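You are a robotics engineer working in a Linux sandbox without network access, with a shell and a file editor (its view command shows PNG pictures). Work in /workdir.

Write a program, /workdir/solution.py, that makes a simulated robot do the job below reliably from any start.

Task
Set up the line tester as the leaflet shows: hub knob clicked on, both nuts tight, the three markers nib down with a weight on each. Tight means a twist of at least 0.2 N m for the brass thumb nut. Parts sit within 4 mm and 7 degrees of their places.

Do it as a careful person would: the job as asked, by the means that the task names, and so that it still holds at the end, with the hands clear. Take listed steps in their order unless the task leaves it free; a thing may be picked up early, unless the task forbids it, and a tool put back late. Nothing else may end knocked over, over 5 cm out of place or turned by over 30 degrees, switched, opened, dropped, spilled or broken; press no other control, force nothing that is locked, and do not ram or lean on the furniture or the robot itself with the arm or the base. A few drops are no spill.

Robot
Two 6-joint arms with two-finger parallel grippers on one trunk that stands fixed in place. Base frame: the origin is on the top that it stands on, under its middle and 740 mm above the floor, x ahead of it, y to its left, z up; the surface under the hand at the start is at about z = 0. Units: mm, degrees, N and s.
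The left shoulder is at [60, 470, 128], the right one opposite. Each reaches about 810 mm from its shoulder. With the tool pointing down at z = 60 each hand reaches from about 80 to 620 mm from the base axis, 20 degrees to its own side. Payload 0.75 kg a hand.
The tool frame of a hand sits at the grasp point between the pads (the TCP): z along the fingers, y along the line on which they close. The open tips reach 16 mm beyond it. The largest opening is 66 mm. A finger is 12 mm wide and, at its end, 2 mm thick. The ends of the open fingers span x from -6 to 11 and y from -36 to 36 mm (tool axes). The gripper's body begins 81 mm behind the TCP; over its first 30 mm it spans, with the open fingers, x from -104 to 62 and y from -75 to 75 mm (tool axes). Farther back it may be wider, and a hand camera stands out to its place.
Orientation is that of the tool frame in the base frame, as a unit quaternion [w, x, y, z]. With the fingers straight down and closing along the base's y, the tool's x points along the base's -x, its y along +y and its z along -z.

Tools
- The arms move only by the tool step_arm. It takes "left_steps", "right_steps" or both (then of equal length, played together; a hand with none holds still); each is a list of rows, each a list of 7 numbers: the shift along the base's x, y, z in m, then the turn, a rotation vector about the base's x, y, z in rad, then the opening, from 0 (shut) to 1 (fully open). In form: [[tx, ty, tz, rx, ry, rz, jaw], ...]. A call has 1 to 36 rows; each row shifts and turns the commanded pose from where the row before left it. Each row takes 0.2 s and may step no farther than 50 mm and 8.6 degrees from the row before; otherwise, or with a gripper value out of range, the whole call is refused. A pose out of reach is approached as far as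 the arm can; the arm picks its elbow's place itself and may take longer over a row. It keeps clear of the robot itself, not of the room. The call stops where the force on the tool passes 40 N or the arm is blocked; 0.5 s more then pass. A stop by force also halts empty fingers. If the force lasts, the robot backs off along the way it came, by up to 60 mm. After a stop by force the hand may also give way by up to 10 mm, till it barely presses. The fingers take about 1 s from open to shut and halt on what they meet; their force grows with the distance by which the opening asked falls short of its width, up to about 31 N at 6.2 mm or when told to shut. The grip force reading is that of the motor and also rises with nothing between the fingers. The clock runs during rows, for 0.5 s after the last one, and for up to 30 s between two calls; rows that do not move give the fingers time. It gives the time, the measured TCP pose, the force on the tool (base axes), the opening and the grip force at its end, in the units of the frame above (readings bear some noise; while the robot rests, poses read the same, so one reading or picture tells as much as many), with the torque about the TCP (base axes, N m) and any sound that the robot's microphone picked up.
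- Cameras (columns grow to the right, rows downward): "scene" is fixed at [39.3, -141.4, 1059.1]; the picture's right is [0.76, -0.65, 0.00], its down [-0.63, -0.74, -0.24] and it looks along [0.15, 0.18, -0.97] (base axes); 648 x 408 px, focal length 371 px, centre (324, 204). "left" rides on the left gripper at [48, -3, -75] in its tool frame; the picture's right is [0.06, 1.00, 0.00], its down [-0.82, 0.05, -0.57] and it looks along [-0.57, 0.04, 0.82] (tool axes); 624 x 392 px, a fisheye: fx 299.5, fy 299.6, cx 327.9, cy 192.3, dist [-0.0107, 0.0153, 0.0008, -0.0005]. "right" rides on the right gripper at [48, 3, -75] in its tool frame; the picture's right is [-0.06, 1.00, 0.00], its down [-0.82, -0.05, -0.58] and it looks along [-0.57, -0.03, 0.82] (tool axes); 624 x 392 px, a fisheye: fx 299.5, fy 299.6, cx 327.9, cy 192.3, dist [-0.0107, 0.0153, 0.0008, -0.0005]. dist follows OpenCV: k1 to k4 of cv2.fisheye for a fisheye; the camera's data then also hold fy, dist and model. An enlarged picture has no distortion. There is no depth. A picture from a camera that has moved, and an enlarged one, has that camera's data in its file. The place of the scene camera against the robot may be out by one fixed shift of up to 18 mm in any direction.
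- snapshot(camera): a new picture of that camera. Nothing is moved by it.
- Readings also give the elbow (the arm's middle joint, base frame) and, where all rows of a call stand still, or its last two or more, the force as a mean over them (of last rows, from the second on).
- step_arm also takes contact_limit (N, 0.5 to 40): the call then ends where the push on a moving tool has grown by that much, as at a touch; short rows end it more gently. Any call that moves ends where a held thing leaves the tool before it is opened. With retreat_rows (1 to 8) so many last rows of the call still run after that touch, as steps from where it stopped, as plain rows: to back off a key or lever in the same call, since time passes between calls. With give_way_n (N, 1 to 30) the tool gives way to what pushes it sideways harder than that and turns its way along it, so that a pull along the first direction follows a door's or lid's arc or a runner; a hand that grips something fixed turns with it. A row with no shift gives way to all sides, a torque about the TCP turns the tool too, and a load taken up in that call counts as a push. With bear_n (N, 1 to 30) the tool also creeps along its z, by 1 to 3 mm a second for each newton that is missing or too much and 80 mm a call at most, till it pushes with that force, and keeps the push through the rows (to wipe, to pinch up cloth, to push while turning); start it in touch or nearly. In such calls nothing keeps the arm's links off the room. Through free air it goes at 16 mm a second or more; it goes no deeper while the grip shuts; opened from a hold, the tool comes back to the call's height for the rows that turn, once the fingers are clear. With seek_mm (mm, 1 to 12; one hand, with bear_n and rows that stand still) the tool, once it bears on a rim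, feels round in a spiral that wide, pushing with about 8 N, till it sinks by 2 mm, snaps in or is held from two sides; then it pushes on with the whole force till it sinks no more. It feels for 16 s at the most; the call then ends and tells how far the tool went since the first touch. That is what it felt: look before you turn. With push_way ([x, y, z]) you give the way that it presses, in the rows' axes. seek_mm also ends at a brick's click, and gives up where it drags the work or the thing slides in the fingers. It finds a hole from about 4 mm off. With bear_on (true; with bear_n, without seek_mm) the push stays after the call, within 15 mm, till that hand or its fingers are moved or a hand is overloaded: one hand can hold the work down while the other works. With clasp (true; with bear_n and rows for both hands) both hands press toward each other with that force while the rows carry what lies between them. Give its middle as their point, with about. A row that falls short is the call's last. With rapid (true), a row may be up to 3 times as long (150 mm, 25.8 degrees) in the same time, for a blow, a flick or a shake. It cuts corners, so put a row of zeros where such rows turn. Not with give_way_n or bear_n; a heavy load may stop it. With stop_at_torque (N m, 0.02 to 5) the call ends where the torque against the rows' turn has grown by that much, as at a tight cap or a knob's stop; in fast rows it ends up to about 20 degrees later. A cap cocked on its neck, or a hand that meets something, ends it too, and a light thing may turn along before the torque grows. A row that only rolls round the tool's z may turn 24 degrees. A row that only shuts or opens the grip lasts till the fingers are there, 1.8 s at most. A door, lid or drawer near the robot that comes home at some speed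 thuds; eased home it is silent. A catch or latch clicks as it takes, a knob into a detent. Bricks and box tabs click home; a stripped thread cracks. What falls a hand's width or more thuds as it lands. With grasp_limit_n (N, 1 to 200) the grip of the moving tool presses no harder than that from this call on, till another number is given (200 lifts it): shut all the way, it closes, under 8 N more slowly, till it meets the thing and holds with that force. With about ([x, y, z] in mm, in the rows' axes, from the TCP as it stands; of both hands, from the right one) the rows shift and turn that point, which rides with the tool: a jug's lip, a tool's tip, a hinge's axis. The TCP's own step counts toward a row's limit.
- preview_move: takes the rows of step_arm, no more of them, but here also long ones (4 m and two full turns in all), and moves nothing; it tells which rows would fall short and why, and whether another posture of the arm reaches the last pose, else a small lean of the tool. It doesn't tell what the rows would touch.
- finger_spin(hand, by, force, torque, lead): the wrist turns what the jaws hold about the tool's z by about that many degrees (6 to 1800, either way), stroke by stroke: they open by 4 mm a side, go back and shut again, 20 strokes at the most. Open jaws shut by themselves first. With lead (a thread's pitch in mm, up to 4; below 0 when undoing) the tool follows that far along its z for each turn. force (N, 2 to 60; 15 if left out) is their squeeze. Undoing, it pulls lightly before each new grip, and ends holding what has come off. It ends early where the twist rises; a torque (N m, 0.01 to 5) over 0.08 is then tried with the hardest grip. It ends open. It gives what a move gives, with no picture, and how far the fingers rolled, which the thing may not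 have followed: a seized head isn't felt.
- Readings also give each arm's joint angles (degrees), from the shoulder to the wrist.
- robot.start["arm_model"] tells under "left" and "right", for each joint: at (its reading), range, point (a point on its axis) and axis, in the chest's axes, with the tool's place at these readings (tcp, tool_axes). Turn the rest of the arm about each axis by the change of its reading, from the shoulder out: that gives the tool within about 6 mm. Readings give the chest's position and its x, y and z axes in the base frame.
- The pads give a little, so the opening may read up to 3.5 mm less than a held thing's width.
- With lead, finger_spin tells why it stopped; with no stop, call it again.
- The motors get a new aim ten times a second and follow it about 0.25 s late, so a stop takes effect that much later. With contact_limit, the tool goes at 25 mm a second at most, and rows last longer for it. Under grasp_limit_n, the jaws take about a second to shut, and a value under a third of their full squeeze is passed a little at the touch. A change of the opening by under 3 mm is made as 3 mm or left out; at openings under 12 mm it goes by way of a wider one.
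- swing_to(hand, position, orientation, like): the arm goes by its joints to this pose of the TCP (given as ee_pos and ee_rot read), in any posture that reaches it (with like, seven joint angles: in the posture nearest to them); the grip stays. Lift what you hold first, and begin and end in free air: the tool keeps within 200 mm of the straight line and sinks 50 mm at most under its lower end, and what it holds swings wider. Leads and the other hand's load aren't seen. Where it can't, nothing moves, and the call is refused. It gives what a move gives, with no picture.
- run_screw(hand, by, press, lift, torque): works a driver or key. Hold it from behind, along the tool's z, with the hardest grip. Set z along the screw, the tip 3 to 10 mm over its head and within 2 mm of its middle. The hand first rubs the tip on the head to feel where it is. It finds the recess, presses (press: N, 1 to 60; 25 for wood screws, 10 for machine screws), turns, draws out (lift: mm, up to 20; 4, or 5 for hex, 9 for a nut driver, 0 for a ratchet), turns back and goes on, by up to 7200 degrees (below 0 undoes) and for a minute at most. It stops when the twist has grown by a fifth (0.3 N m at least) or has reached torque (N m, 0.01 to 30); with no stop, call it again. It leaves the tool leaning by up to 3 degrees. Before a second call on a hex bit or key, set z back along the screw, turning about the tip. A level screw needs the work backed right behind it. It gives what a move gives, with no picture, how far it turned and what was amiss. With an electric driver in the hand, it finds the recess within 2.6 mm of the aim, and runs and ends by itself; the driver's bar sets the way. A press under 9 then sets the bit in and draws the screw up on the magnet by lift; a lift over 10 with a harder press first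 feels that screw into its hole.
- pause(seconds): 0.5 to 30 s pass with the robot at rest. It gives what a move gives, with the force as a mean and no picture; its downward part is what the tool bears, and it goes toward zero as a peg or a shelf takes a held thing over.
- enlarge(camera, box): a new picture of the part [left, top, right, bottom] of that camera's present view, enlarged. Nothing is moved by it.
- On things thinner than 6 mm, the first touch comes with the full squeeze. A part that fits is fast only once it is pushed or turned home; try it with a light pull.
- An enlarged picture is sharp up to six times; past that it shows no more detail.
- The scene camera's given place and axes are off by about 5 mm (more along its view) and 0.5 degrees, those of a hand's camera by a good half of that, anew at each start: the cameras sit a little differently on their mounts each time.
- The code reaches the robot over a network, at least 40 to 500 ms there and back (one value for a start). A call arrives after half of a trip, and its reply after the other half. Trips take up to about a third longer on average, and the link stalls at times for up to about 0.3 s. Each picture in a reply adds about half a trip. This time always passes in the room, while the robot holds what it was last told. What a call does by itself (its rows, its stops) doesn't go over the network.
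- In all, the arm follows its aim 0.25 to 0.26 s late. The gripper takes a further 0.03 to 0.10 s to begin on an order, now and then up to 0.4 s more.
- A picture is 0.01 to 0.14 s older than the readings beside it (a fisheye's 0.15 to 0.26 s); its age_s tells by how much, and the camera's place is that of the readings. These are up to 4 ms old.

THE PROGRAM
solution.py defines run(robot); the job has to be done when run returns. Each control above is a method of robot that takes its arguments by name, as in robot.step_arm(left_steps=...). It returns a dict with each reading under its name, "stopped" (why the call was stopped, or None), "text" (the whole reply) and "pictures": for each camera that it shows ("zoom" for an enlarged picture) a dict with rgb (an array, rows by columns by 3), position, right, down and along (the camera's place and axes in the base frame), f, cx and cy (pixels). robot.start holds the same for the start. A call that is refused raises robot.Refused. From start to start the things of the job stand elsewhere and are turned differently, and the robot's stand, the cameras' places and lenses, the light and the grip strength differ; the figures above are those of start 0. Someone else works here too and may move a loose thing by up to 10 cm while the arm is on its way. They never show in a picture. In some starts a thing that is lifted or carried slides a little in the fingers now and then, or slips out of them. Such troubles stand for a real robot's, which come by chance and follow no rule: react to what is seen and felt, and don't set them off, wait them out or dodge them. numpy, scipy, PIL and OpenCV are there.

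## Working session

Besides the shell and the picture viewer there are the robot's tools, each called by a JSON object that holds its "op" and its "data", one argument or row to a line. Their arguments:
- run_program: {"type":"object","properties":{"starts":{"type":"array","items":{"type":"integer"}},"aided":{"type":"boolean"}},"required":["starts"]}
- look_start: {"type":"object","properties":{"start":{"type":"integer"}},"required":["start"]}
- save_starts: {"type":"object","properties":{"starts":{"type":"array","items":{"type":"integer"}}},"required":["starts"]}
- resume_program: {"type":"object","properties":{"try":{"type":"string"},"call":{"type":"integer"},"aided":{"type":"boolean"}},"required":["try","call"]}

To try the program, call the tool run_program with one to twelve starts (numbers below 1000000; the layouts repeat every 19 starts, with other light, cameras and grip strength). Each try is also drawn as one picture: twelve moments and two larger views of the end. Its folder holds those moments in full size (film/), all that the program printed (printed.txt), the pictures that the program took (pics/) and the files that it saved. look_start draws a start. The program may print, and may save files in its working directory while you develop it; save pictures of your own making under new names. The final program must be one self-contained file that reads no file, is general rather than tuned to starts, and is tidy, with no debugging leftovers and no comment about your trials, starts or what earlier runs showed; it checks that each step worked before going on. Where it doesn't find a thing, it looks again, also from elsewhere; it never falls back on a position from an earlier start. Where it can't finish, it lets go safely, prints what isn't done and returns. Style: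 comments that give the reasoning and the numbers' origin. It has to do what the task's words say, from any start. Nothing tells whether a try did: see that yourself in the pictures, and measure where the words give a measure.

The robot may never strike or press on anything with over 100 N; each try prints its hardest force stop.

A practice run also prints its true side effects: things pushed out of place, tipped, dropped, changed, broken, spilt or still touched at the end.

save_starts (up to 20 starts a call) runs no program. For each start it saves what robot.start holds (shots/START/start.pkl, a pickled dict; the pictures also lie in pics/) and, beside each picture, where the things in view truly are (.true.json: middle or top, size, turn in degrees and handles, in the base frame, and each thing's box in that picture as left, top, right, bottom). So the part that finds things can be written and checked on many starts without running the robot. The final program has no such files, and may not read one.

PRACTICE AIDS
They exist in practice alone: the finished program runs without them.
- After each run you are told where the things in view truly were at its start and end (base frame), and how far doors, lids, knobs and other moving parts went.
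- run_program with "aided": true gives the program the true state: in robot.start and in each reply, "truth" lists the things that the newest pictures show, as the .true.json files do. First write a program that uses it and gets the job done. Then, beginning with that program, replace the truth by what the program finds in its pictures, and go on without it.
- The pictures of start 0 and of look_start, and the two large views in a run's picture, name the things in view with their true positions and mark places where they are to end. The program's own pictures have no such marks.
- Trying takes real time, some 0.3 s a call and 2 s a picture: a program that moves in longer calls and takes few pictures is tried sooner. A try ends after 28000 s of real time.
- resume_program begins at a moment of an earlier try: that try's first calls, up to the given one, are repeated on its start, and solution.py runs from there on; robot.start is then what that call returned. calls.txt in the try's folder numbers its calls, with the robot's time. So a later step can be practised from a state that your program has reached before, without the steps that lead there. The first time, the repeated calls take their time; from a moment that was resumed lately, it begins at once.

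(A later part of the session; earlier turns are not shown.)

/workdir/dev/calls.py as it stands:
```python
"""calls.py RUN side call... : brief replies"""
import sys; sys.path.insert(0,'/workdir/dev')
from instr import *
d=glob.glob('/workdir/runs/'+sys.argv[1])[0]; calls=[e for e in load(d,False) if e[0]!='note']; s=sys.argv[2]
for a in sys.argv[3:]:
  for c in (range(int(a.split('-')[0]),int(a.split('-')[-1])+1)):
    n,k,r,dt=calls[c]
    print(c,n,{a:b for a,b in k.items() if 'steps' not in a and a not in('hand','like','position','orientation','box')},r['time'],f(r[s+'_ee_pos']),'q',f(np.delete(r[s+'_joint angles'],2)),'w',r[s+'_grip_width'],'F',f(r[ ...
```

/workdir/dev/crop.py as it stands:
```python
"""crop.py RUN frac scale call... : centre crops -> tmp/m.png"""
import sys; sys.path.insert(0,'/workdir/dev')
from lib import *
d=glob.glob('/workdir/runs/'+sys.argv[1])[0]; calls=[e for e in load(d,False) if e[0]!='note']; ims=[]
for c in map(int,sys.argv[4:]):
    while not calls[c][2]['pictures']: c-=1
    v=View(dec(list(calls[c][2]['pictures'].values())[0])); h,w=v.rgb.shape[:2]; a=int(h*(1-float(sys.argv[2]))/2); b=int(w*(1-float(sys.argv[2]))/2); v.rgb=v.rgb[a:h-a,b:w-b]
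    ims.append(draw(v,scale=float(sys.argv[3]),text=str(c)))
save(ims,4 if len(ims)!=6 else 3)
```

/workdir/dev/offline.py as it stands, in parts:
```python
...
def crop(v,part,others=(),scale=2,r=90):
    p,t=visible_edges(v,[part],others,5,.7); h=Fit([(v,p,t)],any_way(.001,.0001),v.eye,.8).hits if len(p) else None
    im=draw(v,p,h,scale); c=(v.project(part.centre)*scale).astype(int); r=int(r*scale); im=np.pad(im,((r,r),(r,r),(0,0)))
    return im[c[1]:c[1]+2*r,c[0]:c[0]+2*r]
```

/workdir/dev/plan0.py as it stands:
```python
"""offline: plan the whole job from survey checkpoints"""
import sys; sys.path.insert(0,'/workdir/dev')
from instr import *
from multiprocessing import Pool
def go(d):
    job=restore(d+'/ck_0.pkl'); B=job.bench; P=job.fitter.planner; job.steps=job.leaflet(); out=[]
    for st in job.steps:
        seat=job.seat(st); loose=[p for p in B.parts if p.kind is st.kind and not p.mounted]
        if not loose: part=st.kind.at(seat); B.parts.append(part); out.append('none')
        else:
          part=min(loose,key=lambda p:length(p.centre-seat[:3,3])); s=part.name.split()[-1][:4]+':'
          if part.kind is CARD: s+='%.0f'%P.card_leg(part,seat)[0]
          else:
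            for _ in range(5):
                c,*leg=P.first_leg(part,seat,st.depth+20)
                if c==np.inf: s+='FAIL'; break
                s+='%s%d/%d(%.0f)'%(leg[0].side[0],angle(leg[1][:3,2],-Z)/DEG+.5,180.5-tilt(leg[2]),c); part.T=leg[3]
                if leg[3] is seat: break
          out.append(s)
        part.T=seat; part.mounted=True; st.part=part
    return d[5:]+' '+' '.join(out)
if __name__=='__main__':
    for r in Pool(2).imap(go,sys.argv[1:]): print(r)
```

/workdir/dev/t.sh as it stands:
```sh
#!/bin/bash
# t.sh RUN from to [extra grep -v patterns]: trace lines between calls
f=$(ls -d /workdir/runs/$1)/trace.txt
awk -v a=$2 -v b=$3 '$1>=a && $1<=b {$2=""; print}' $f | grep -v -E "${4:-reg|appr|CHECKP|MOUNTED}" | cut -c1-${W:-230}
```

{"op": "run_program", "data": {
  "starts": [0,2,3,6,9,13],
  "aided": true
}}

```text
start 0: the program ran to its end; ended at 1554 s after 654 calls; force stops 1, the hardest at 40 N; side effects: lt nut1 is still touched; picture: runs/015_start0/film.png
truly, at the start (base frame, mm): bearing ring middle [334.0, -381.0, 13.0], turned -11.0 degrees; black turntable middle [401.0, 240.0, 24.0], turned -90.0 degrees; round test card middle [409.0, -300.0, 40.0], turned -90.0 degrees; spacer sleeve middle [273.0, 135.0, 38.0], turned 64.0 degrees; spacer sleeve middle [396.0, -194.0, 38.0], turned -177.0 degrees; yellow bridge middle [209.0, -30.0, 25.0], turned -90.0 degrees; guide bush middle [265.0, -323.0, 23.0], turned 3.0 degrees; black sample marker middle [268.0, 245.0, 82.0], turned -90.0 degrees; steel weight middle [203.0, 284.0, 20.0], turned -105.0 degrees; guide bush middle [302.0, -216.0, 23.0], turned 174.0 degrees; blue sample marker middle [268.0, 186.0, 82.0], turned -90.0 degrees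; steel weight middle [151.0, 343.0, 12.0], turned -88.0 degrees; guide bush middle [242.0, -267.0, 23.0], turned -123.0 degrees; red sample marker middle [268.0, 305.0, 82.0], turned -90.0 degrees; steel weight middle [260.0, 362.0, 13.0], turned 178.0 degrees; red hub knob middle [224.0, -372.0, 21.0], turned -117.0 degrees
truly, at the end (base frame, mm): bearing ring middle [358.0, -35.0, 25.0], turned 2.0 degrees; black turntable middle [358.0, -34.0, 44.0], turned 91.0 degrees; round test card middle [358.0, -35.0, 38.0], turned -77.0 degrees; spacer sleeve middle [358.0, 80.0, 50.0], turned -162.0 degrees; spacer sleeve middle [358.0, -149.0, 50.0], turned -178.0 degrees; yellow bridge middle [358.0, -34.0, 85.0], turned -90.0 degrees; guide bush middle [265.0, -323.0, 23.0], turned 3.0 degrees; black sample marker middle [268.0, 245.0, 82.0], turned -90.0 degrees; steel weight middle [203.0, 284.0, 20.0], turned -105.0 degrees; guide bush middle [302.0, -216.0, 23.0], turned 174.0 degrees; blue sample marker middle [268.0, 186.0, 82.0], turned -90.0 degrees; steel weight middle [151.0, 343.0, 12.0], turned -88.0 degrees; guide bush middle [242.0, -267.0, 23.0], turned -123.0 degrees; red sample marker middle [268.0, 305.0, 82.0], turned -90.0 degrees; steel weight middle [260.0, 362.0, 13.0], turned 178.0 degrees; brass thumb nut middle [358.0, -148.0, 98.0], turned -112.0 degrees
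nut: the nut does not sit in its place
nut: the right arm stopped: stopped in row 6 (right hand): the force on the tool passed its limit at 40 N (the readings are from after the stop); the commanded pose is now the measured one
nut: the nut does not go down onto its place

start 2: the program ran to its end; ended at 2420 s after 959 calls; force stops 1, the hardest at 40 N; side effects: lt nut0 is still touched; picture: runs/015_start2/film.png
truly, at the start (base frame, mm): bearing ring middle [268.0, -309.0, 13.0], turned 71.0 degrees; black turntable middle [401.0, 240.0, 24.0], turned -90.0 degrees; round test card middle [409.0, -300.0, 40.0], turned -90.0 degrees; spacer sleeve middle [371.0, -439.0, 10.0], turned -2.0 degrees; spacer sleeve middle [301.0, -228.0, 38.0], turned -77.0 degrees; yellow bridge middle [209.0, -30.0, 25.0], turned -90.0 degrees; guide bush middle [362.0, -213.0, 23.0], turned 3.0 degrees; black sample marker middle [268.0, 245.0, 82.0], turned -90.0 degrees; steel weight middle [245.0, 343.0, 20.0], turned 123.0 degrees; guide bush middle [257.0, -390.0, 23.0], turned 84.0 degrees; blue sample marker middle [268.0, 185.0, 82.0], turned -90.0 degrees; steel weight middle [210.0, 198.0, 20.0], turned -154.0 degrees; guide bush middle [103.0, -222.0, 14.0], turned -95.0 degrees; red sample marker middle [268.0, 305.0, 82.0], turned -90.0 degrees; steel weight middle [179.0, 368.0, 12.0], turned -155.0 degrees; red hub knob middle [214.0, -375.0, 21.0], turned -90.0 degrees
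truly, at the end (base frame, mm): black turntable middle [365.0, -35.0, 44.0], turned 38.0 degrees; round test card middle [365.0, -35.0, 38.0], turned 28.0 degrees; spacer sleeve middle [359.0, 79.0, 50.0], turned -161.0 degrees; spacer sleeve middle [371.0, -149.0, 50.0], turned -74.0 degrees; yellow bridge middle [364.0, -35.0, 85.0], turned -87.0 degrees; guide bush middle [362.0, -213.0, 23.0], turned 2.0 degrees; black sample marker middle [268.0, 245.0, 82.0], turned -90.0 degrees; steel weight middle [245.0, 343.0, 20.0], turned 123.0 degrees; guide bush middle [257.0, -390.0, 23.0], turned 84.0 degrees; blue sample marker middle [268.0, 186.0, 82.0], turned -90.0 degrees; steel weight middle [210.0, 198.0, 20.0], turned -154.0 degrees; guide bush middle [103.0, -222.0, 14.0], turned -95.0 degrees; red sample marker middle [268.0, 305.0, 82.0], turned -90.0 degrees; steel weight middle [179.0, 368.0, 12.0], turned -155.0 degrees; red hub knob middle [365.0, -35.0, 51.0], turned -28.0 degrees; brass thumb nut middle [371.0, -149.0, 98.0], turned -34.0 degrees
sleeve: no sleeve is to be seen
sleeve: the right arm stopped: stopped in row 25 (right hand): the held thing left the tool; the commanded pose is now the measured one
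nut: the right arm stopped: stopped in row 1 (right hand): the held thing left the tool; the commanded pose is now the measured one
nut: the nut does not go down onto its place
nut: the right arm stopped: stopped in row 6 (right hand): the force on the tool passed its limit at 40 N (the readings are from after the stop); the commanded pose is now the measured one

start 3: the program ran to its end; ended at 2031 s after 779 calls; force stops 0; side effects: none; picture: runs/015_start3/film.png
truly, at the start (base frame, mm): bearing ring middle [508.0, -143.0, 10.0], turned -84.0 degrees; black turntable middle [401.0, 240.0, 24.0], turned -90.0 degrees; round test card middle [409.0, -300.0, 40.0], turned -90.0 degrees; spacer sleeve middle [279.0, -205.0, 38.0], turned -90.0 degrees; spacer sleeve middle [230.0, -442.0, 10.0], turned -175.0 degrees; yellow bridge middle [209.0, -30.0, 25.0], turned -90.0 degrees; guide bush middle [570.0, -222.0, 14.0], turned 78.0 degrees; black sample marker middle [268.0, 245.0, 82.0], turned -90.0 degrees; steel weight middle [274.0, 346.0, 20.0], turned 116.0 degrees; guide bush middle [214.0, -262.0, 23.0], turned -90.0 degrees; blue sample marker middle [268.0, 185.0, 82.0], turned -90.0 degrees; steel weight middle [207.0, 374.0, 12.0], turned -6.0 degrees; guide bush middle [224.0, -313.0, 23.0], turned -63.0 degrees; red sample marker middle [268.0, 305.0, 82.0], turned -90.0 degrees; steel weight middle [216.0, 218.0, 20.0], turned -107.0 degrees; red hub knob middle [283.0, -379.0, 21.0], turned 146.0 degrees
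truly, at the end (base frame, mm): bearing ring middle [360.0, -30.0, 25.0], turned 46.0 degrees; black turntable middle [359.0, -29.0, 44.0], turned 33.0 degrees; round test card middle [360.0, -30.0, 38.0], turned -83.0 degrees; spacer sleeve middle [360.0, -143.0, 50.0], turned -75.0 degrees; spacer sleeve middle [230.0, -442.0, 10.0], turned -175.0 degrees; yellow bridge middle [209.0, -30.0, 25.0], turned -90.0 degrees; guide bush middle [570.0, -222.0, 14.0], turned 78.0 degrees; black sample marker middle [268.0, 246.0, 82.0], turned -90.0 degrees; steel weight middle [274.0, 346.0, 20.0], turned 116.0 degrees; guide bush middle [214.0, -262.0, 23.0], turned -90.0 degrees; blue sample marker middle [268.0, 186.0, 82.0], turned -90.0 degrees; steel weight middle [207.0, 374.0, 12.0], turned -6.0 degrees; guide bush middle [224.0, -313.0, 23.0], turned -63.0 degrees; red sample marker middle [271.0, 304.0, 82.0], turned -95.0 degrees; steel weight middle [216.0, 218.0, 20.0], turned -107.0 degrees; red hub knob middle [359.0, -29.0, 51.0], turned 136.0 degrees
bearing ring: the bearing ring does not go down onto its place
hub knob: the hub knob is not where it was
sleeve: the right arm stopped: out of reach
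sleeve: the right arm stopped: out of reach
sleeve: no sleeve is to be seen

start 6: the program ran to its end; ended at 1222 s after 578 calls; force stops 1, the hardest at 40 N; side effects: lt nut0 is still touched; picture: runs/015_start6/film.png
truly, at the start (base frame, mm): bearing ring middle [307.0, -301.0, 13.0], turned -11.0 degrees; black turntable middle [397.0, 398.0, 24.0], turned 81.0 degrees; round test card middle [409.0, -200.0, 40.0], turned -90.0 degrees; spacer sleeve middle [295.0, -120.0, 38.0], turned 89.0 degrees; spacer sleeve middle [532.0, -76.0, 10.0], turned 92.0 degrees; yellow bridge middle [209.0, 70.0, 25.0], turned -90.0 degrees; guide bush middle [553.0, -1.0, 14.0], turned 76.0 degrees; black sample marker middle [268.0, 345.0, 82.0], turned -90.0 degrees; steel weight middle [203.0, 356.0, 20.0], turned 158.0 degrees; guide bush middle [214.0, -162.0, 23.0], turned -90.0 degrees; blue sample marker middle [268.0, 285.0, 82.0], turned -90.0 degrees; steel weight middle [195.0, 296.0, 20.0], turned -25.0 degrees; guide bush middle [217.0, -229.0, 23.0], turned 11.0 degrees; red sample marker middle [268.0, 405.0, 82.0], turned -90.0 degrees; steel weight middle [278.0, 234.0, 20.0], turned 1.0 degrees; red hub knob middle [356.0, -287.0, 21.0], turned 3.0 degrees
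truly, at the end (base frame, mm): bearing ring middle [369.0, 69.0, 25.0], turned 169.0 degrees; black turntable middle [368.0, 69.0, 44.0], turned 41.0 degrees; round test card middle [369.0, 69.0, 38.0], turned -84.0 degrees; spacer sleeve middle [375.0, -45.0, 50.0], turned -72.0 degrees; spacer sleeve middle [361.0, 183.0, 50.0], turned -131.0 degrees; yellow bridge middle [368.0, 69.0, 85.0], turned -87.0 degrees; guide bush middle [553.0, -1.0, 14.0], turned 76.0 degrees; black sample marker middle [268.0, 345.0, 82.0], turned -90.0 degrees; steel weight middle [203.0, 356.0, 20.0], turned 158.0 degrees; guide bush middle [214.0, -162.0, 23.0], turned -90.0 degrees; blue sample marker middle [268.0, 285.0, 82.0], turned -90.0 degrees; steel weight middle [195.0, 296.0, 20.0], turned -25.0 degrees; guide bush middle [217.0, -229.0, 23.0], turned 11.0 degrees; red sample marker middle [268.0, 405.0, 82.0], turned -90.0 degrees; steel weight middle [278.0, 234.0, 20.0], turned 1.0 degrees; red hub knob middle [368.0, 69.0, 51.0], turned 157.0 degrees
nut: the nut does not sit in its place
nut: the right arm stopped: stopped in row 3 (right hand): the held thing left the tool; the commanded pose is now the measured one
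nut: the right arm stopped: stopped in row 6 (right hand): the force on the tool passed its limit at 40 N (the readings are from after the stop); the commanded pose is now the measured one

start 9: the program did not end by itself; ended at 1109 s after 508 calls; force stops 0; side effects: none; picture: runs/015_start9/film.png
truly, at the start (base frame, mm): bearing ring middle [338.0, -123.0, 13.0], turned -131.0 degrees; black turntable middle [401.0, 340.0, 24.0], turned -90.0 degrees; round test card middle [409.0, -200.0, 40.0], turned -90.0 degrees; spacer sleeve middle [285.0, -97.0, 38.0], turned -37.0 degrees; spacer sleeve middle [537.0, -61.0, 10.0], turned -79.0 degrees; yellow bridge middle [209.0, 70.0, 25.0], turned -90.0 degrees; guide bush middle [476.0, -118.0, 23.0], turned -56.0 degrees; black sample marker middle [268.0, 345.0, 82.0], turned -90.0 degrees; steel weight middle [231.0, 391.0, 20.0], turned 88.0 degrees; guide bush middle [214.0, -162.0, 23.0], turned -90.0 degrees; blue sample marker middle [268.0, 286.0, 82.0], turned -90.0 degrees; steel weight middle [215.0, 444.0, 20.0], turned 31.0 degrees; guide bush middle [190.0, -307.0, 23.0], turned 50.0 degrees; red sample marker middle [268.0, 405.0, 82.0], turned -90.0 degrees; steel weight middle [231.0, 336.0, 20.0], turned -71.0 degrees; red hub knob middle [412.0, -341.0, 14.0], turned -12.0 degrees
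truly, at the end (base frame, mm): bearing ring middle [359.0, 70.0, 25.0], turned -71.0 degrees; black turntable middle [359.0, 69.0, 44.0], turned -136.0 degrees; round test card middle [359.0, 69.0, 38.0], turned -90.0 degrees; spacer sleeve middle [359.0, -44.0, 50.0], turned 172.0 degrees; spacer sleeve middle [358.0, 183.0, 50.0], turned 56.0 degrees; yellow bridge middle [359.0, 69.0, 85.0], turned -90.0 degrees; guide bush middle [476.0, -118.0, 23.0], turned -56.0 degrees; black sample marker middle [268.0, 345.0, 82.0], turned -90.0 degrees; steel weight middle [231.0, 391.0, 20.0], turned 88.0 degrees; guide bush middle [214.0, -162.0, 23.0], turned -90.0 degrees; blue sample marker middle [268.0, 286.0, 82.0], turned -90.0 degrees; steel weight middle [215.0, 444.0, 20.0], turned 31.0 degrees; guide bush middle [190.0, -307.0, 23.0], turned 50.0 degrees; red sample marker middle [268.0, 405.0, 82.0], turned -90.0 degrees; steel weight middle [231.0, 336.0, 20.0], turned -71.0 degrees; red hub knob middle [359.0, 69.0, 51.0], turned 28.0 degrees
nut: no way to take the nut

start 13: the program ran to its end; ended at 1489 s after 635 calls; force stops 0; side effects: lt nut1 is still touched; picture: runs/015_start13/film.png
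truly, at the start (base frame, mm): bearing ring middle [420.0, -399.0, 13.0], turned 133.0 degrees; black turntable middle [398.0, 265.0, 24.0], turned -173.0 degrees; round test card middle [409.0, -300.0, 40.0], turned -90.0 degrees; spacer sleeve middle [280.0, -423.0, 29.0], turned 79.0 degrees; spacer sleeve middle [291.0, -197.0, 38.0], turned 92.0 degrees; yellow bridge middle [209.0, -30.0, 25.0], turned -90.0 degrees; guide bush middle [211.0, -405.0, 23.0], turned -179.0 degrees; black sample marker middle [268.0, 245.0, 82.0], turned -90.0 degrees; steel weight middle [211.0, 305.0, 20.0], turned -90.0 degrees; guide bush middle [203.0, -202.0, 23.0], turned 61.0 degrees; blue sample marker middle [268.0, 185.0, 82.0], turned -90.0 degrees; steel weight middle [211.0, 245.0, 20.0], turned -90.0 degrees; guide bush middle [324.0, -367.0, 23.0], turned -25.0 degrees; red sample marker middle [268.0, 305.0, 82.0], turned -90.0 degrees; steel weight middle [211.0, 185.0, 20.0], turned -90.0 degrees; red hub knob middle [261.0, -338.0, 21.0], turned 21.0 degrees
truly, at the end (base frame, mm): black turntable middle [361.0, -35.0, 44.0], turned -52.0 degrees; round test card middle [361.0, -36.0, 38.0], turned 28.0 degrees; spacer sleeve middle [360.0, 78.0, 50.0], turned -97.0 degrees; spacer sleeve middle [360.0, -149.0, 50.0], turned 76.0 degrees; yellow bridge middle [361.0, -35.0, 85.0], turned -90.0 degrees; guide bush middle [211.0, -405.0, 23.0], turned -178.0 degrees; black sample marker middle [268.0, 245.0, 82.0], turned -90.0 degrees; steel weight middle [211.0, 305.0, 20.0], turned -90.0 degrees; guide bush middle [203.0, -202.0, 23.0], turned 61.0 degrees; blue sample marker middle [268.0, 186.0, 82.0], turned -90.0 degrees; steel weight middle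 [211.0, 245.0, 20.0], turned -90.0 degrees; guide bush middle [324.0, -367.0, 23.0], turned -25.0 degrees; red sample marker middle [268.0, 305.0, 82.0], turned -90.0 degrees; steel weight middle [211.0, 185.0, 20.0], turned -90.0 degrees; red hub knob middle [361.0, -35.0, 51.0], turned -118.0 degrees; brass thumb nut middle [360.0, -150.0, 98.0], turned 36.0 degrees
nut: the right arm stopped: stopped in row 1 (right hand): the held thing left the tool; the commanded pose is now the measured one
nut: the nut is not squarely in the fingers
nut: the nut does not go down onto its place
```

```bash
cd /workdir
for s in 0 6; do grep -n -A60 'STEP 8' runs/015_start$s/trace.txt | grep -v -E 'reg|jaw|roll -3' | awk '{$1="";$3="";print}' | sed -n '14,50p' | cut -c1-150; done; tail -5 runs/015_start9/trace.txt | cut -c1-200
```

```text
 301  glide [0.2 0.2 0.6 0.2 -0.1 -0.1] F [2.7 3.6 3.9]
 301  lower True [0.2 0.3 -2.4] calls 1
 301  put tool tilt 1 q [48 20 85 -2 76 6]
 302  roll 159 True twist 0.02 foot [-1.3 -115.2 95.0]
 305  appr [-0.1 0.8 1.0 0.3 -0.3 -0.1]
 308  roll 329 True twist 0.02 foot [0.1 -113.8 98.1]
 313  roll 330 True twist 0.04 foot [-0.1 -113.7 97.2]
 318  roll 330 True twist 0.07 foot [-3.3 -116.4 94.7]
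 321  appr [-0.3 -0.5 0.4 0.2 -0.1 -0.2]
 324  roll 330 True twist 0.03 foot [-2.0 -113.3 93.9]
 329  roll 330 True twist 0.06 foot [-2.8 -113.7 92.8]
 332  appr [-0.1 -0.2 -0.3 -0.2 0.3 0.4]
 335  roll 330 True twist 0.01 foot [-2.9 -112.5 90.1]
 340  TEXT step_arm stopped in row 5 (right hand): the torque grew by the amount asked; the commanded pose is now the measured one
 340  roll 330 False twist -0.28 foot [2.6 -117.5 90.4]
 343  roll -52 True twist -0.02 foot [2.4 -116.8 90.6]
 344  appr [1.1 1.1 1.9 0.0 -0.1 -0.2]
 347  roll 3 True twist 0.11 foot [1.1 -112.3 92.6]
 348  roll 3 True twist 0.22 foot [1.5 -112.1 92.4]
 349  roll 2 True twist 0.22 foot [1.7 -112.0 92.4]
 350  roll 2 True twist 0.30 foot [2.0 -112.0 92.4]
 351  roll 2 True twist 0.37 foot [2.4 -112.0 92.6]
 352  roll 2 True twist 0.25 foot [2.9 -112.1 92.7]
  
 476  STEP 8 nut
 476  leg nut cost 8.8 right alpha 0 tool tilt 0 seat
 479  measure 0.73/120 moved [-0.2 0.2 -0.9] nut rig[-5.6 -115.6 96.4] t0.4
 480  appr [1.3 -0.7 1.3 0.1 0.0 0.1]
 481  appr [0.8 -0.5 0.4 0.1 -0.1 0.1]
 482  glide [0.4 -0.8 -0.0 0.2 -0.1 0.0] F [0.2 0.6 4.0]
 484  glide [-7.0 0.9 -21.3 -1.5 1.8 -0.1] F [3.0 6.1 -21.6]
 485  hold 0.71/119 w 24.9 moved [-0.3 0.1 1.2] [1.7 -2.1 0.0] nut rig[-12.8 -115.2 113.7] t2.2
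 488  hold 0.66/138 w 25.5 moved [-0.7 -0.0 1.5] [1.9 0.7 0.0] nut rig[21.5 -107.3 124.7] t3.8
 489  TEXT step_arm stops so far: 1, the hardest at 40 N | stopped in row 6 (right hand): the force on the tool passed its limit at 40 N (the readings
 489  TROUBLE the right arm stopped: stopped in row 6 (right hand): the force on the tool passed its limit at 40 N (the readings are from after the st
 489  RECOVER
 490  TEXT swing_to stops so far: 1, the hardest at 40 N
 291  glide [0.6 0.6 1.1 0.0 -0.3 -0.2] F [3.2 3.4 5.4]
 291  lower True [0.7 0.6 -1.9] calls 1
 291  put tool tilt 1 q [54 35 60 2 86 -3]
 292  roll 168 True twist 0.04 foot [-0.8 -115.3 96.1]
 295  appr [-0.1 -0.2 -0.4 -0.4 0.4 0.0]
 298  roll 330 True twist 0.02 foot [-1.1 -114.1 95.3]
 303  roll 330 True twist 0.01 foot [-1.1 -115.0 95.7]
 306  appr [-0.2 0.1 1.0 -0.0 0.1 0.1]
 309  roll 330 True twist 0.04 foot [-0.8 -113.7 93.8]
 314  roll 330 True twist 0.04 foot [-1.3 -115.1 93.0]
 319  roll 330 True twist 0.05 foot [-1.4 -115.0 92.2]
 324  roll 330 True twist 0.07 foot [-1.5 -114.2 91.8]
 329  TEXT step_arm stopped in row 3 (right hand): the torque grew by the amount asked; the commanded pose is now the measured one
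 329  roll 330 False twist -0.15 foot [1.2 -113.8 92.9]
 332  roll -26 True twist -0.00 foot [1.0 -114.2 93.0]
 335  roll 3 True twist 0.07 foot [1.0 -112.5 92.7]
 336  roll 3 True twist 0.23 foot [1.5 -112.2 92.9]
 337  roll 2 True twist 0.13 foot [2.0 -112.1 92.9]
 338  roll 2 True twist 0.16 foot [2.4 -112.2 92.6]
 339  roll 2 True twist 0.18 foot [2.4 -112.3 92.7]
 340  roll 2 True twist 0.23 foot [2.6 -112.3 92.7]
 341  roll 2 True twist 0.24 foot [2.9 -112.0 92.7]
 342  roll 2 True twist 0.21 foot [3.2 -111.9 92.7]
  
 436  STEP 8 nut
 438  measure 0.62/127 moved [0.8 -0.4 1.1] nut rig[-0.5 -113.9 97.6] t0.1
 439  appr [0.1 0.3 1.7 0.2 -0.3 -0.0]
 440  glide [0.2 1.2 1.5 0.3 -0.4 0.0] F [2.3 1.3 4.2]
 441  glide [-1.0 2.0 1.3 0.3 0.0 0.3] F [8.1 11.2 4.3]
 443  TEXT step_arm stopped in row 3 (right hand): the torque grew by the amount asked; the commanded pose is now the measured one
 443  roll 169 False twist -0.17 foot [-0.9 -114.6 89.5]
 446  roll -178 True twist 0.02 foot [-2.6 -114.7 90.2]
 447  appr [1.1 0.6 2.1 0.2 -0.0 -0.0]
 450  roll 3 True twist 0.28 foot [0.1 -112.6 92.4]
 451  roll 2 True twist 0.32 foot [0.1 -112.6 92.3]
 452  roll 2 True twist 0.30 foot [0.1 -112.7 92.3]
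 453  roll 2 True twist 0.29 foot [0.1 -112.7 92.3]
 484 1443     reg 0.74/261 [0.1 0.4 0.0] [-0.1 0.0 0.1]
 489 1449     reg 0.86/136 [-1.2 -0.2 0.3] [0.1 -0.1 0.1]
 494 1456     reg 0.72/191 [-0.1 -0.6 -0.0] [0.2 0.0 0.1]
 499 1461     reg 0.68/76 [-0.8 -2.1 -1.1] [-0.2 -0.0 0.2]
 504 1466     reg 0.71/124 [-3.1 2.2 -23.0] [0.6 -0.5 0.1]
```

```bash
cd /workdir; for s in 0 6 2 13; do echo; echo == $s; awk '/STEP 8/{c++} c==1' runs/015_start$s/trace.txt | awk '/torque grew/{g=1} g||/TROUB/' | awk '/roll [23] /{printf "%s ",$7; next} /measure|TROUB|confirm|PARTS|jaw/{$2="";print}' | sed -E 's/(brid|card|turn|mark|bush|weig) \[[^;|]*e[0-9]*;//g' | cut -c1-170 | head -12; done; dev/t.sh 015_start0 352 372 | tail -7;  python dev/calls.py 015_start0 right 347-356 | cut -c1-140; cat runs/015_start9/printed.txt | tail -5
```

```text
== 0
340  TEXT step_arm stopped in row 5 (right hand): the torque grew by the amount asked; the commanded pose is now the measured one
341  jaw 36 36.0 0.0
346  jaw 0 23.5 30.9
0.11 0.22 0.22 0.30 0.37 0.25 0.29 -0.04 0.34 0.33 0.38 0.32 0.42 360  jaw 36 35.7 0.2
362  measure 0.81/113 moved [-13.9 -3.3 -5.4] nut rig[-7.6 -116.4 95.6] t1.0
362  TROUBLE the nut does not sit in its place
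365  confirm False 0 nut rig[0.0 -114.0 99.0] t0.0
476  PARTS      nut [-155,260,17] t0 e35;    nut [-5,-116,97] t0 e19; weig [-98,389,12] t90 e45 | missing []

== 6
329  TEXT step_arm stopped in row 3 (right hand): the torque grew by the amount asked; the commanded pose is now the measured one
330  jaw 36 36.3 0.1
334  jaw 0 24.3 25.9
0.07 0.23 0.13 0.16 0.18 0.23 0.24 0.21 0.34 0.31 0.27 0.27 0.30 -0.02 0.02 0.07 0.09 0.32 0.42 354  jaw 36 35.5 0.0
356  measure 0.72/110 moved [-11.3 -1.2 -3.9] nut rig[-3.7 -114.7 96.8] t1.3
356  TROUBLE the nut does not sit in its place
359  confirm False 0 nut rig[0.0 -114.0 99.0] t0.0
436  PARTS      nut [-148,165,17] t1 e50;     nut [-1,-114,96] t0 e13 | missing []

== 2
606  TEXT step_arm stopped in row 4 (right hand): the torque grew by the amount asked; the commanded pose is now the measured one
607  jaw 36 36.4 0.0
612  jaw 0 24.4 30.8
0.33 0.36 0.30 0.30 0.24 0.30 0.29 0.09 0.10 0.14 0.19 0.23 0.26 0.21 0.26 -0.05 0.15 -0.04 -0.08 -0.03 0.10 0.09 0.11 636  TEXT step_arm stopped in row 1 (right hand): t
636  TROUBLE the right arm stopped: stopped in row 1 (right hand): the held thing left the tool; the commanded pose is now the measured one
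637  jaw 10.0 10.0 0.0
640  confirm False 0 nut rig[0.0 -114.0 99.0] t0.0
734  PARTS       nut [-134,158,17] t0 e46;   weig [-180,397,12] t91 e28 | missing ['nut']

== 13
310  TEXT step_arm stopped in row 23 (right hand): the torque grew by the amount asked; the commanded pose is now the measured one
311  jaw 36 36.3 0.0
316  jaw 0 24.6 33.2
0.15 0.15 0.13 0.20 0.18 0.30 0.26 0.33 0.33 0.33 0.09 0.19 0.14 0.04 -0.02 0.09 0.05 0.24 0.13 0.07 337  TEXT step_arm stopped in row 1 (right hand): the held thing left
337  TROUBLE the right arm stopped: stopped in row 1 (right hand): the held thing left the tool; the commanded pose is now the measured one
338  jaw 10.0 10.1 0.0
342  confirm False 0 nut rig[0.0 -114.0 99.0] t0.0
442  PARTS      nut [-148,164,17] t0 e37;   nut [-11,-117,98] t1 e20;  mark [-91,333,83] t1 e50 | missing []
360  jaw 36 35.7 0.2
361  glide [-0.7 -1.2 -5.1 -0.4 0.3 0.2] F [-0.5 -0.2 -5.4]
362  measure 0.81/113 moved [-13.9 -3.3 -5.4] nut rig[-7.6 -116.4 95.6] t1.0
362  TROUBLE the nut does not sit in its place
362  RECOVER
363  glide [-0.2 -0.8 -4.3 -0.4 0.1 0.2] F [0.0 0.5 -5.5]
365  confirm False 0 nut rig[0.0 -114.0 99.0] t0.0
347 step_arm {} 830.0 [362.2 -142.6 111.1] q [48.6 19.7 85.7 -2.9 74.8 -162.9] w 23.2 F [3.2 2.8 3.5] [-0.12, 0.29, 0.1] 
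348 step_arm {} 830.9 [362.6 -142.4 110.9] q [48.5 19.7 85.7 -3.0 74.7 -160.2] w 23.2 F [6.1 6.2 5.2] [-0.13, 0.3, 0.2] 
349 step_arm {} 831.8 [362.8 -142.3 110.9] q [48.5 19.7 85.7 -3.0 74.6 -158.8] w 22.9 F [5.8 6.7 4.2] [-0.15, 0.29, 0.2] 
350 step_arm {} 832.8 [363.1 -142.3 110.9] q [48.5 19.7 85.7 -3.1 74.6 -157.5] w 22.9 F [7.0 5.8 5.8] [-0.16, 0.31, 0.28] 
351 step_arm {} 833.7 [363.4 -142.3 111.1] q [48.5 19.7 85.7 -3.0 74.6 -156.6] w 22.9 F [5.5 4.3 3.8] [-0.29, 0.16, 0.35] 
352 step_arm {} 834.7 [363.9 -142.4 111.2] q [48.4 19.7 85.7 -3.0 74.5 -154.5] w 22.6 F [5.0 4.4 3.0] [-0.09, 0.22, 0.24] 
353 step_arm {} 835.6 [364.1 -142.3 111.0] q [48.4 19.7 85.7 -3.1 74.4 -153.3] w 22.6 F [4.6 3.5 2.8] [-0.12, 0.22, 0.28] 
354 step_arm {} 836.6 [366.4 -142.2 111.5] q [48.3 19.7 85.7 -3.2 74.0 -149.5] w 18.8 F [6.0 5.5 -0.2] [0.22, 0.0, -0.03] 
355 step_arm {} 837.6 [366.5 -142.3 111.5] q [48.3 19.7 85.7 -3.2 74.0 -148.9] w 18.8 F [7.9 5.5 0.3] [-0.08, -0.02, 0.34] 
356 step_arm {} 838.6 [366.7 -142.5 111.5] q [48.3 19.7 85.7 -3.2 74.0 -147.5] w 18.6 F [7.3 5.0 -0.1] [-0.03, -0.02, 0.33] 
nut: no way to take the nut
```

```bash
cd /workdir && ls && wc -l src/* dev/*.py
```

```text
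dev
pics
runs
shots
solution.py
src
start0
tmp
   268 src/10_geometry.py
   217 src/20_vision.py
    75 src/30_kit.py
   144 src/40_arm.py
   257 src/45_hand.py
   137 src/48_search.py
   378 src/50_bench.py
   151 src/60_plan.py
   319 src/70_job.py
   130 src/80_run.py
    34 dev/ba.py
     8 dev/calls.py
    15 dev/cks.py
    21 dev/cover.py
     9 dev/crop.py
    11 dev/dbg.py
    16 dev/ed.py
    12 dev/fits.py
    82 dev/instr.py
    30 dev/kin0.py
    18 dev/lib.py
    17 dev/mont.py
    16 dev/mytrace.py
    21 dev/offline.py
    23 dev/plan0.py
    39 dev/rec.py
    11 dev/show.py
    17 dev/tcrops.py
    21 dev/tfit.py
  2497 total
```

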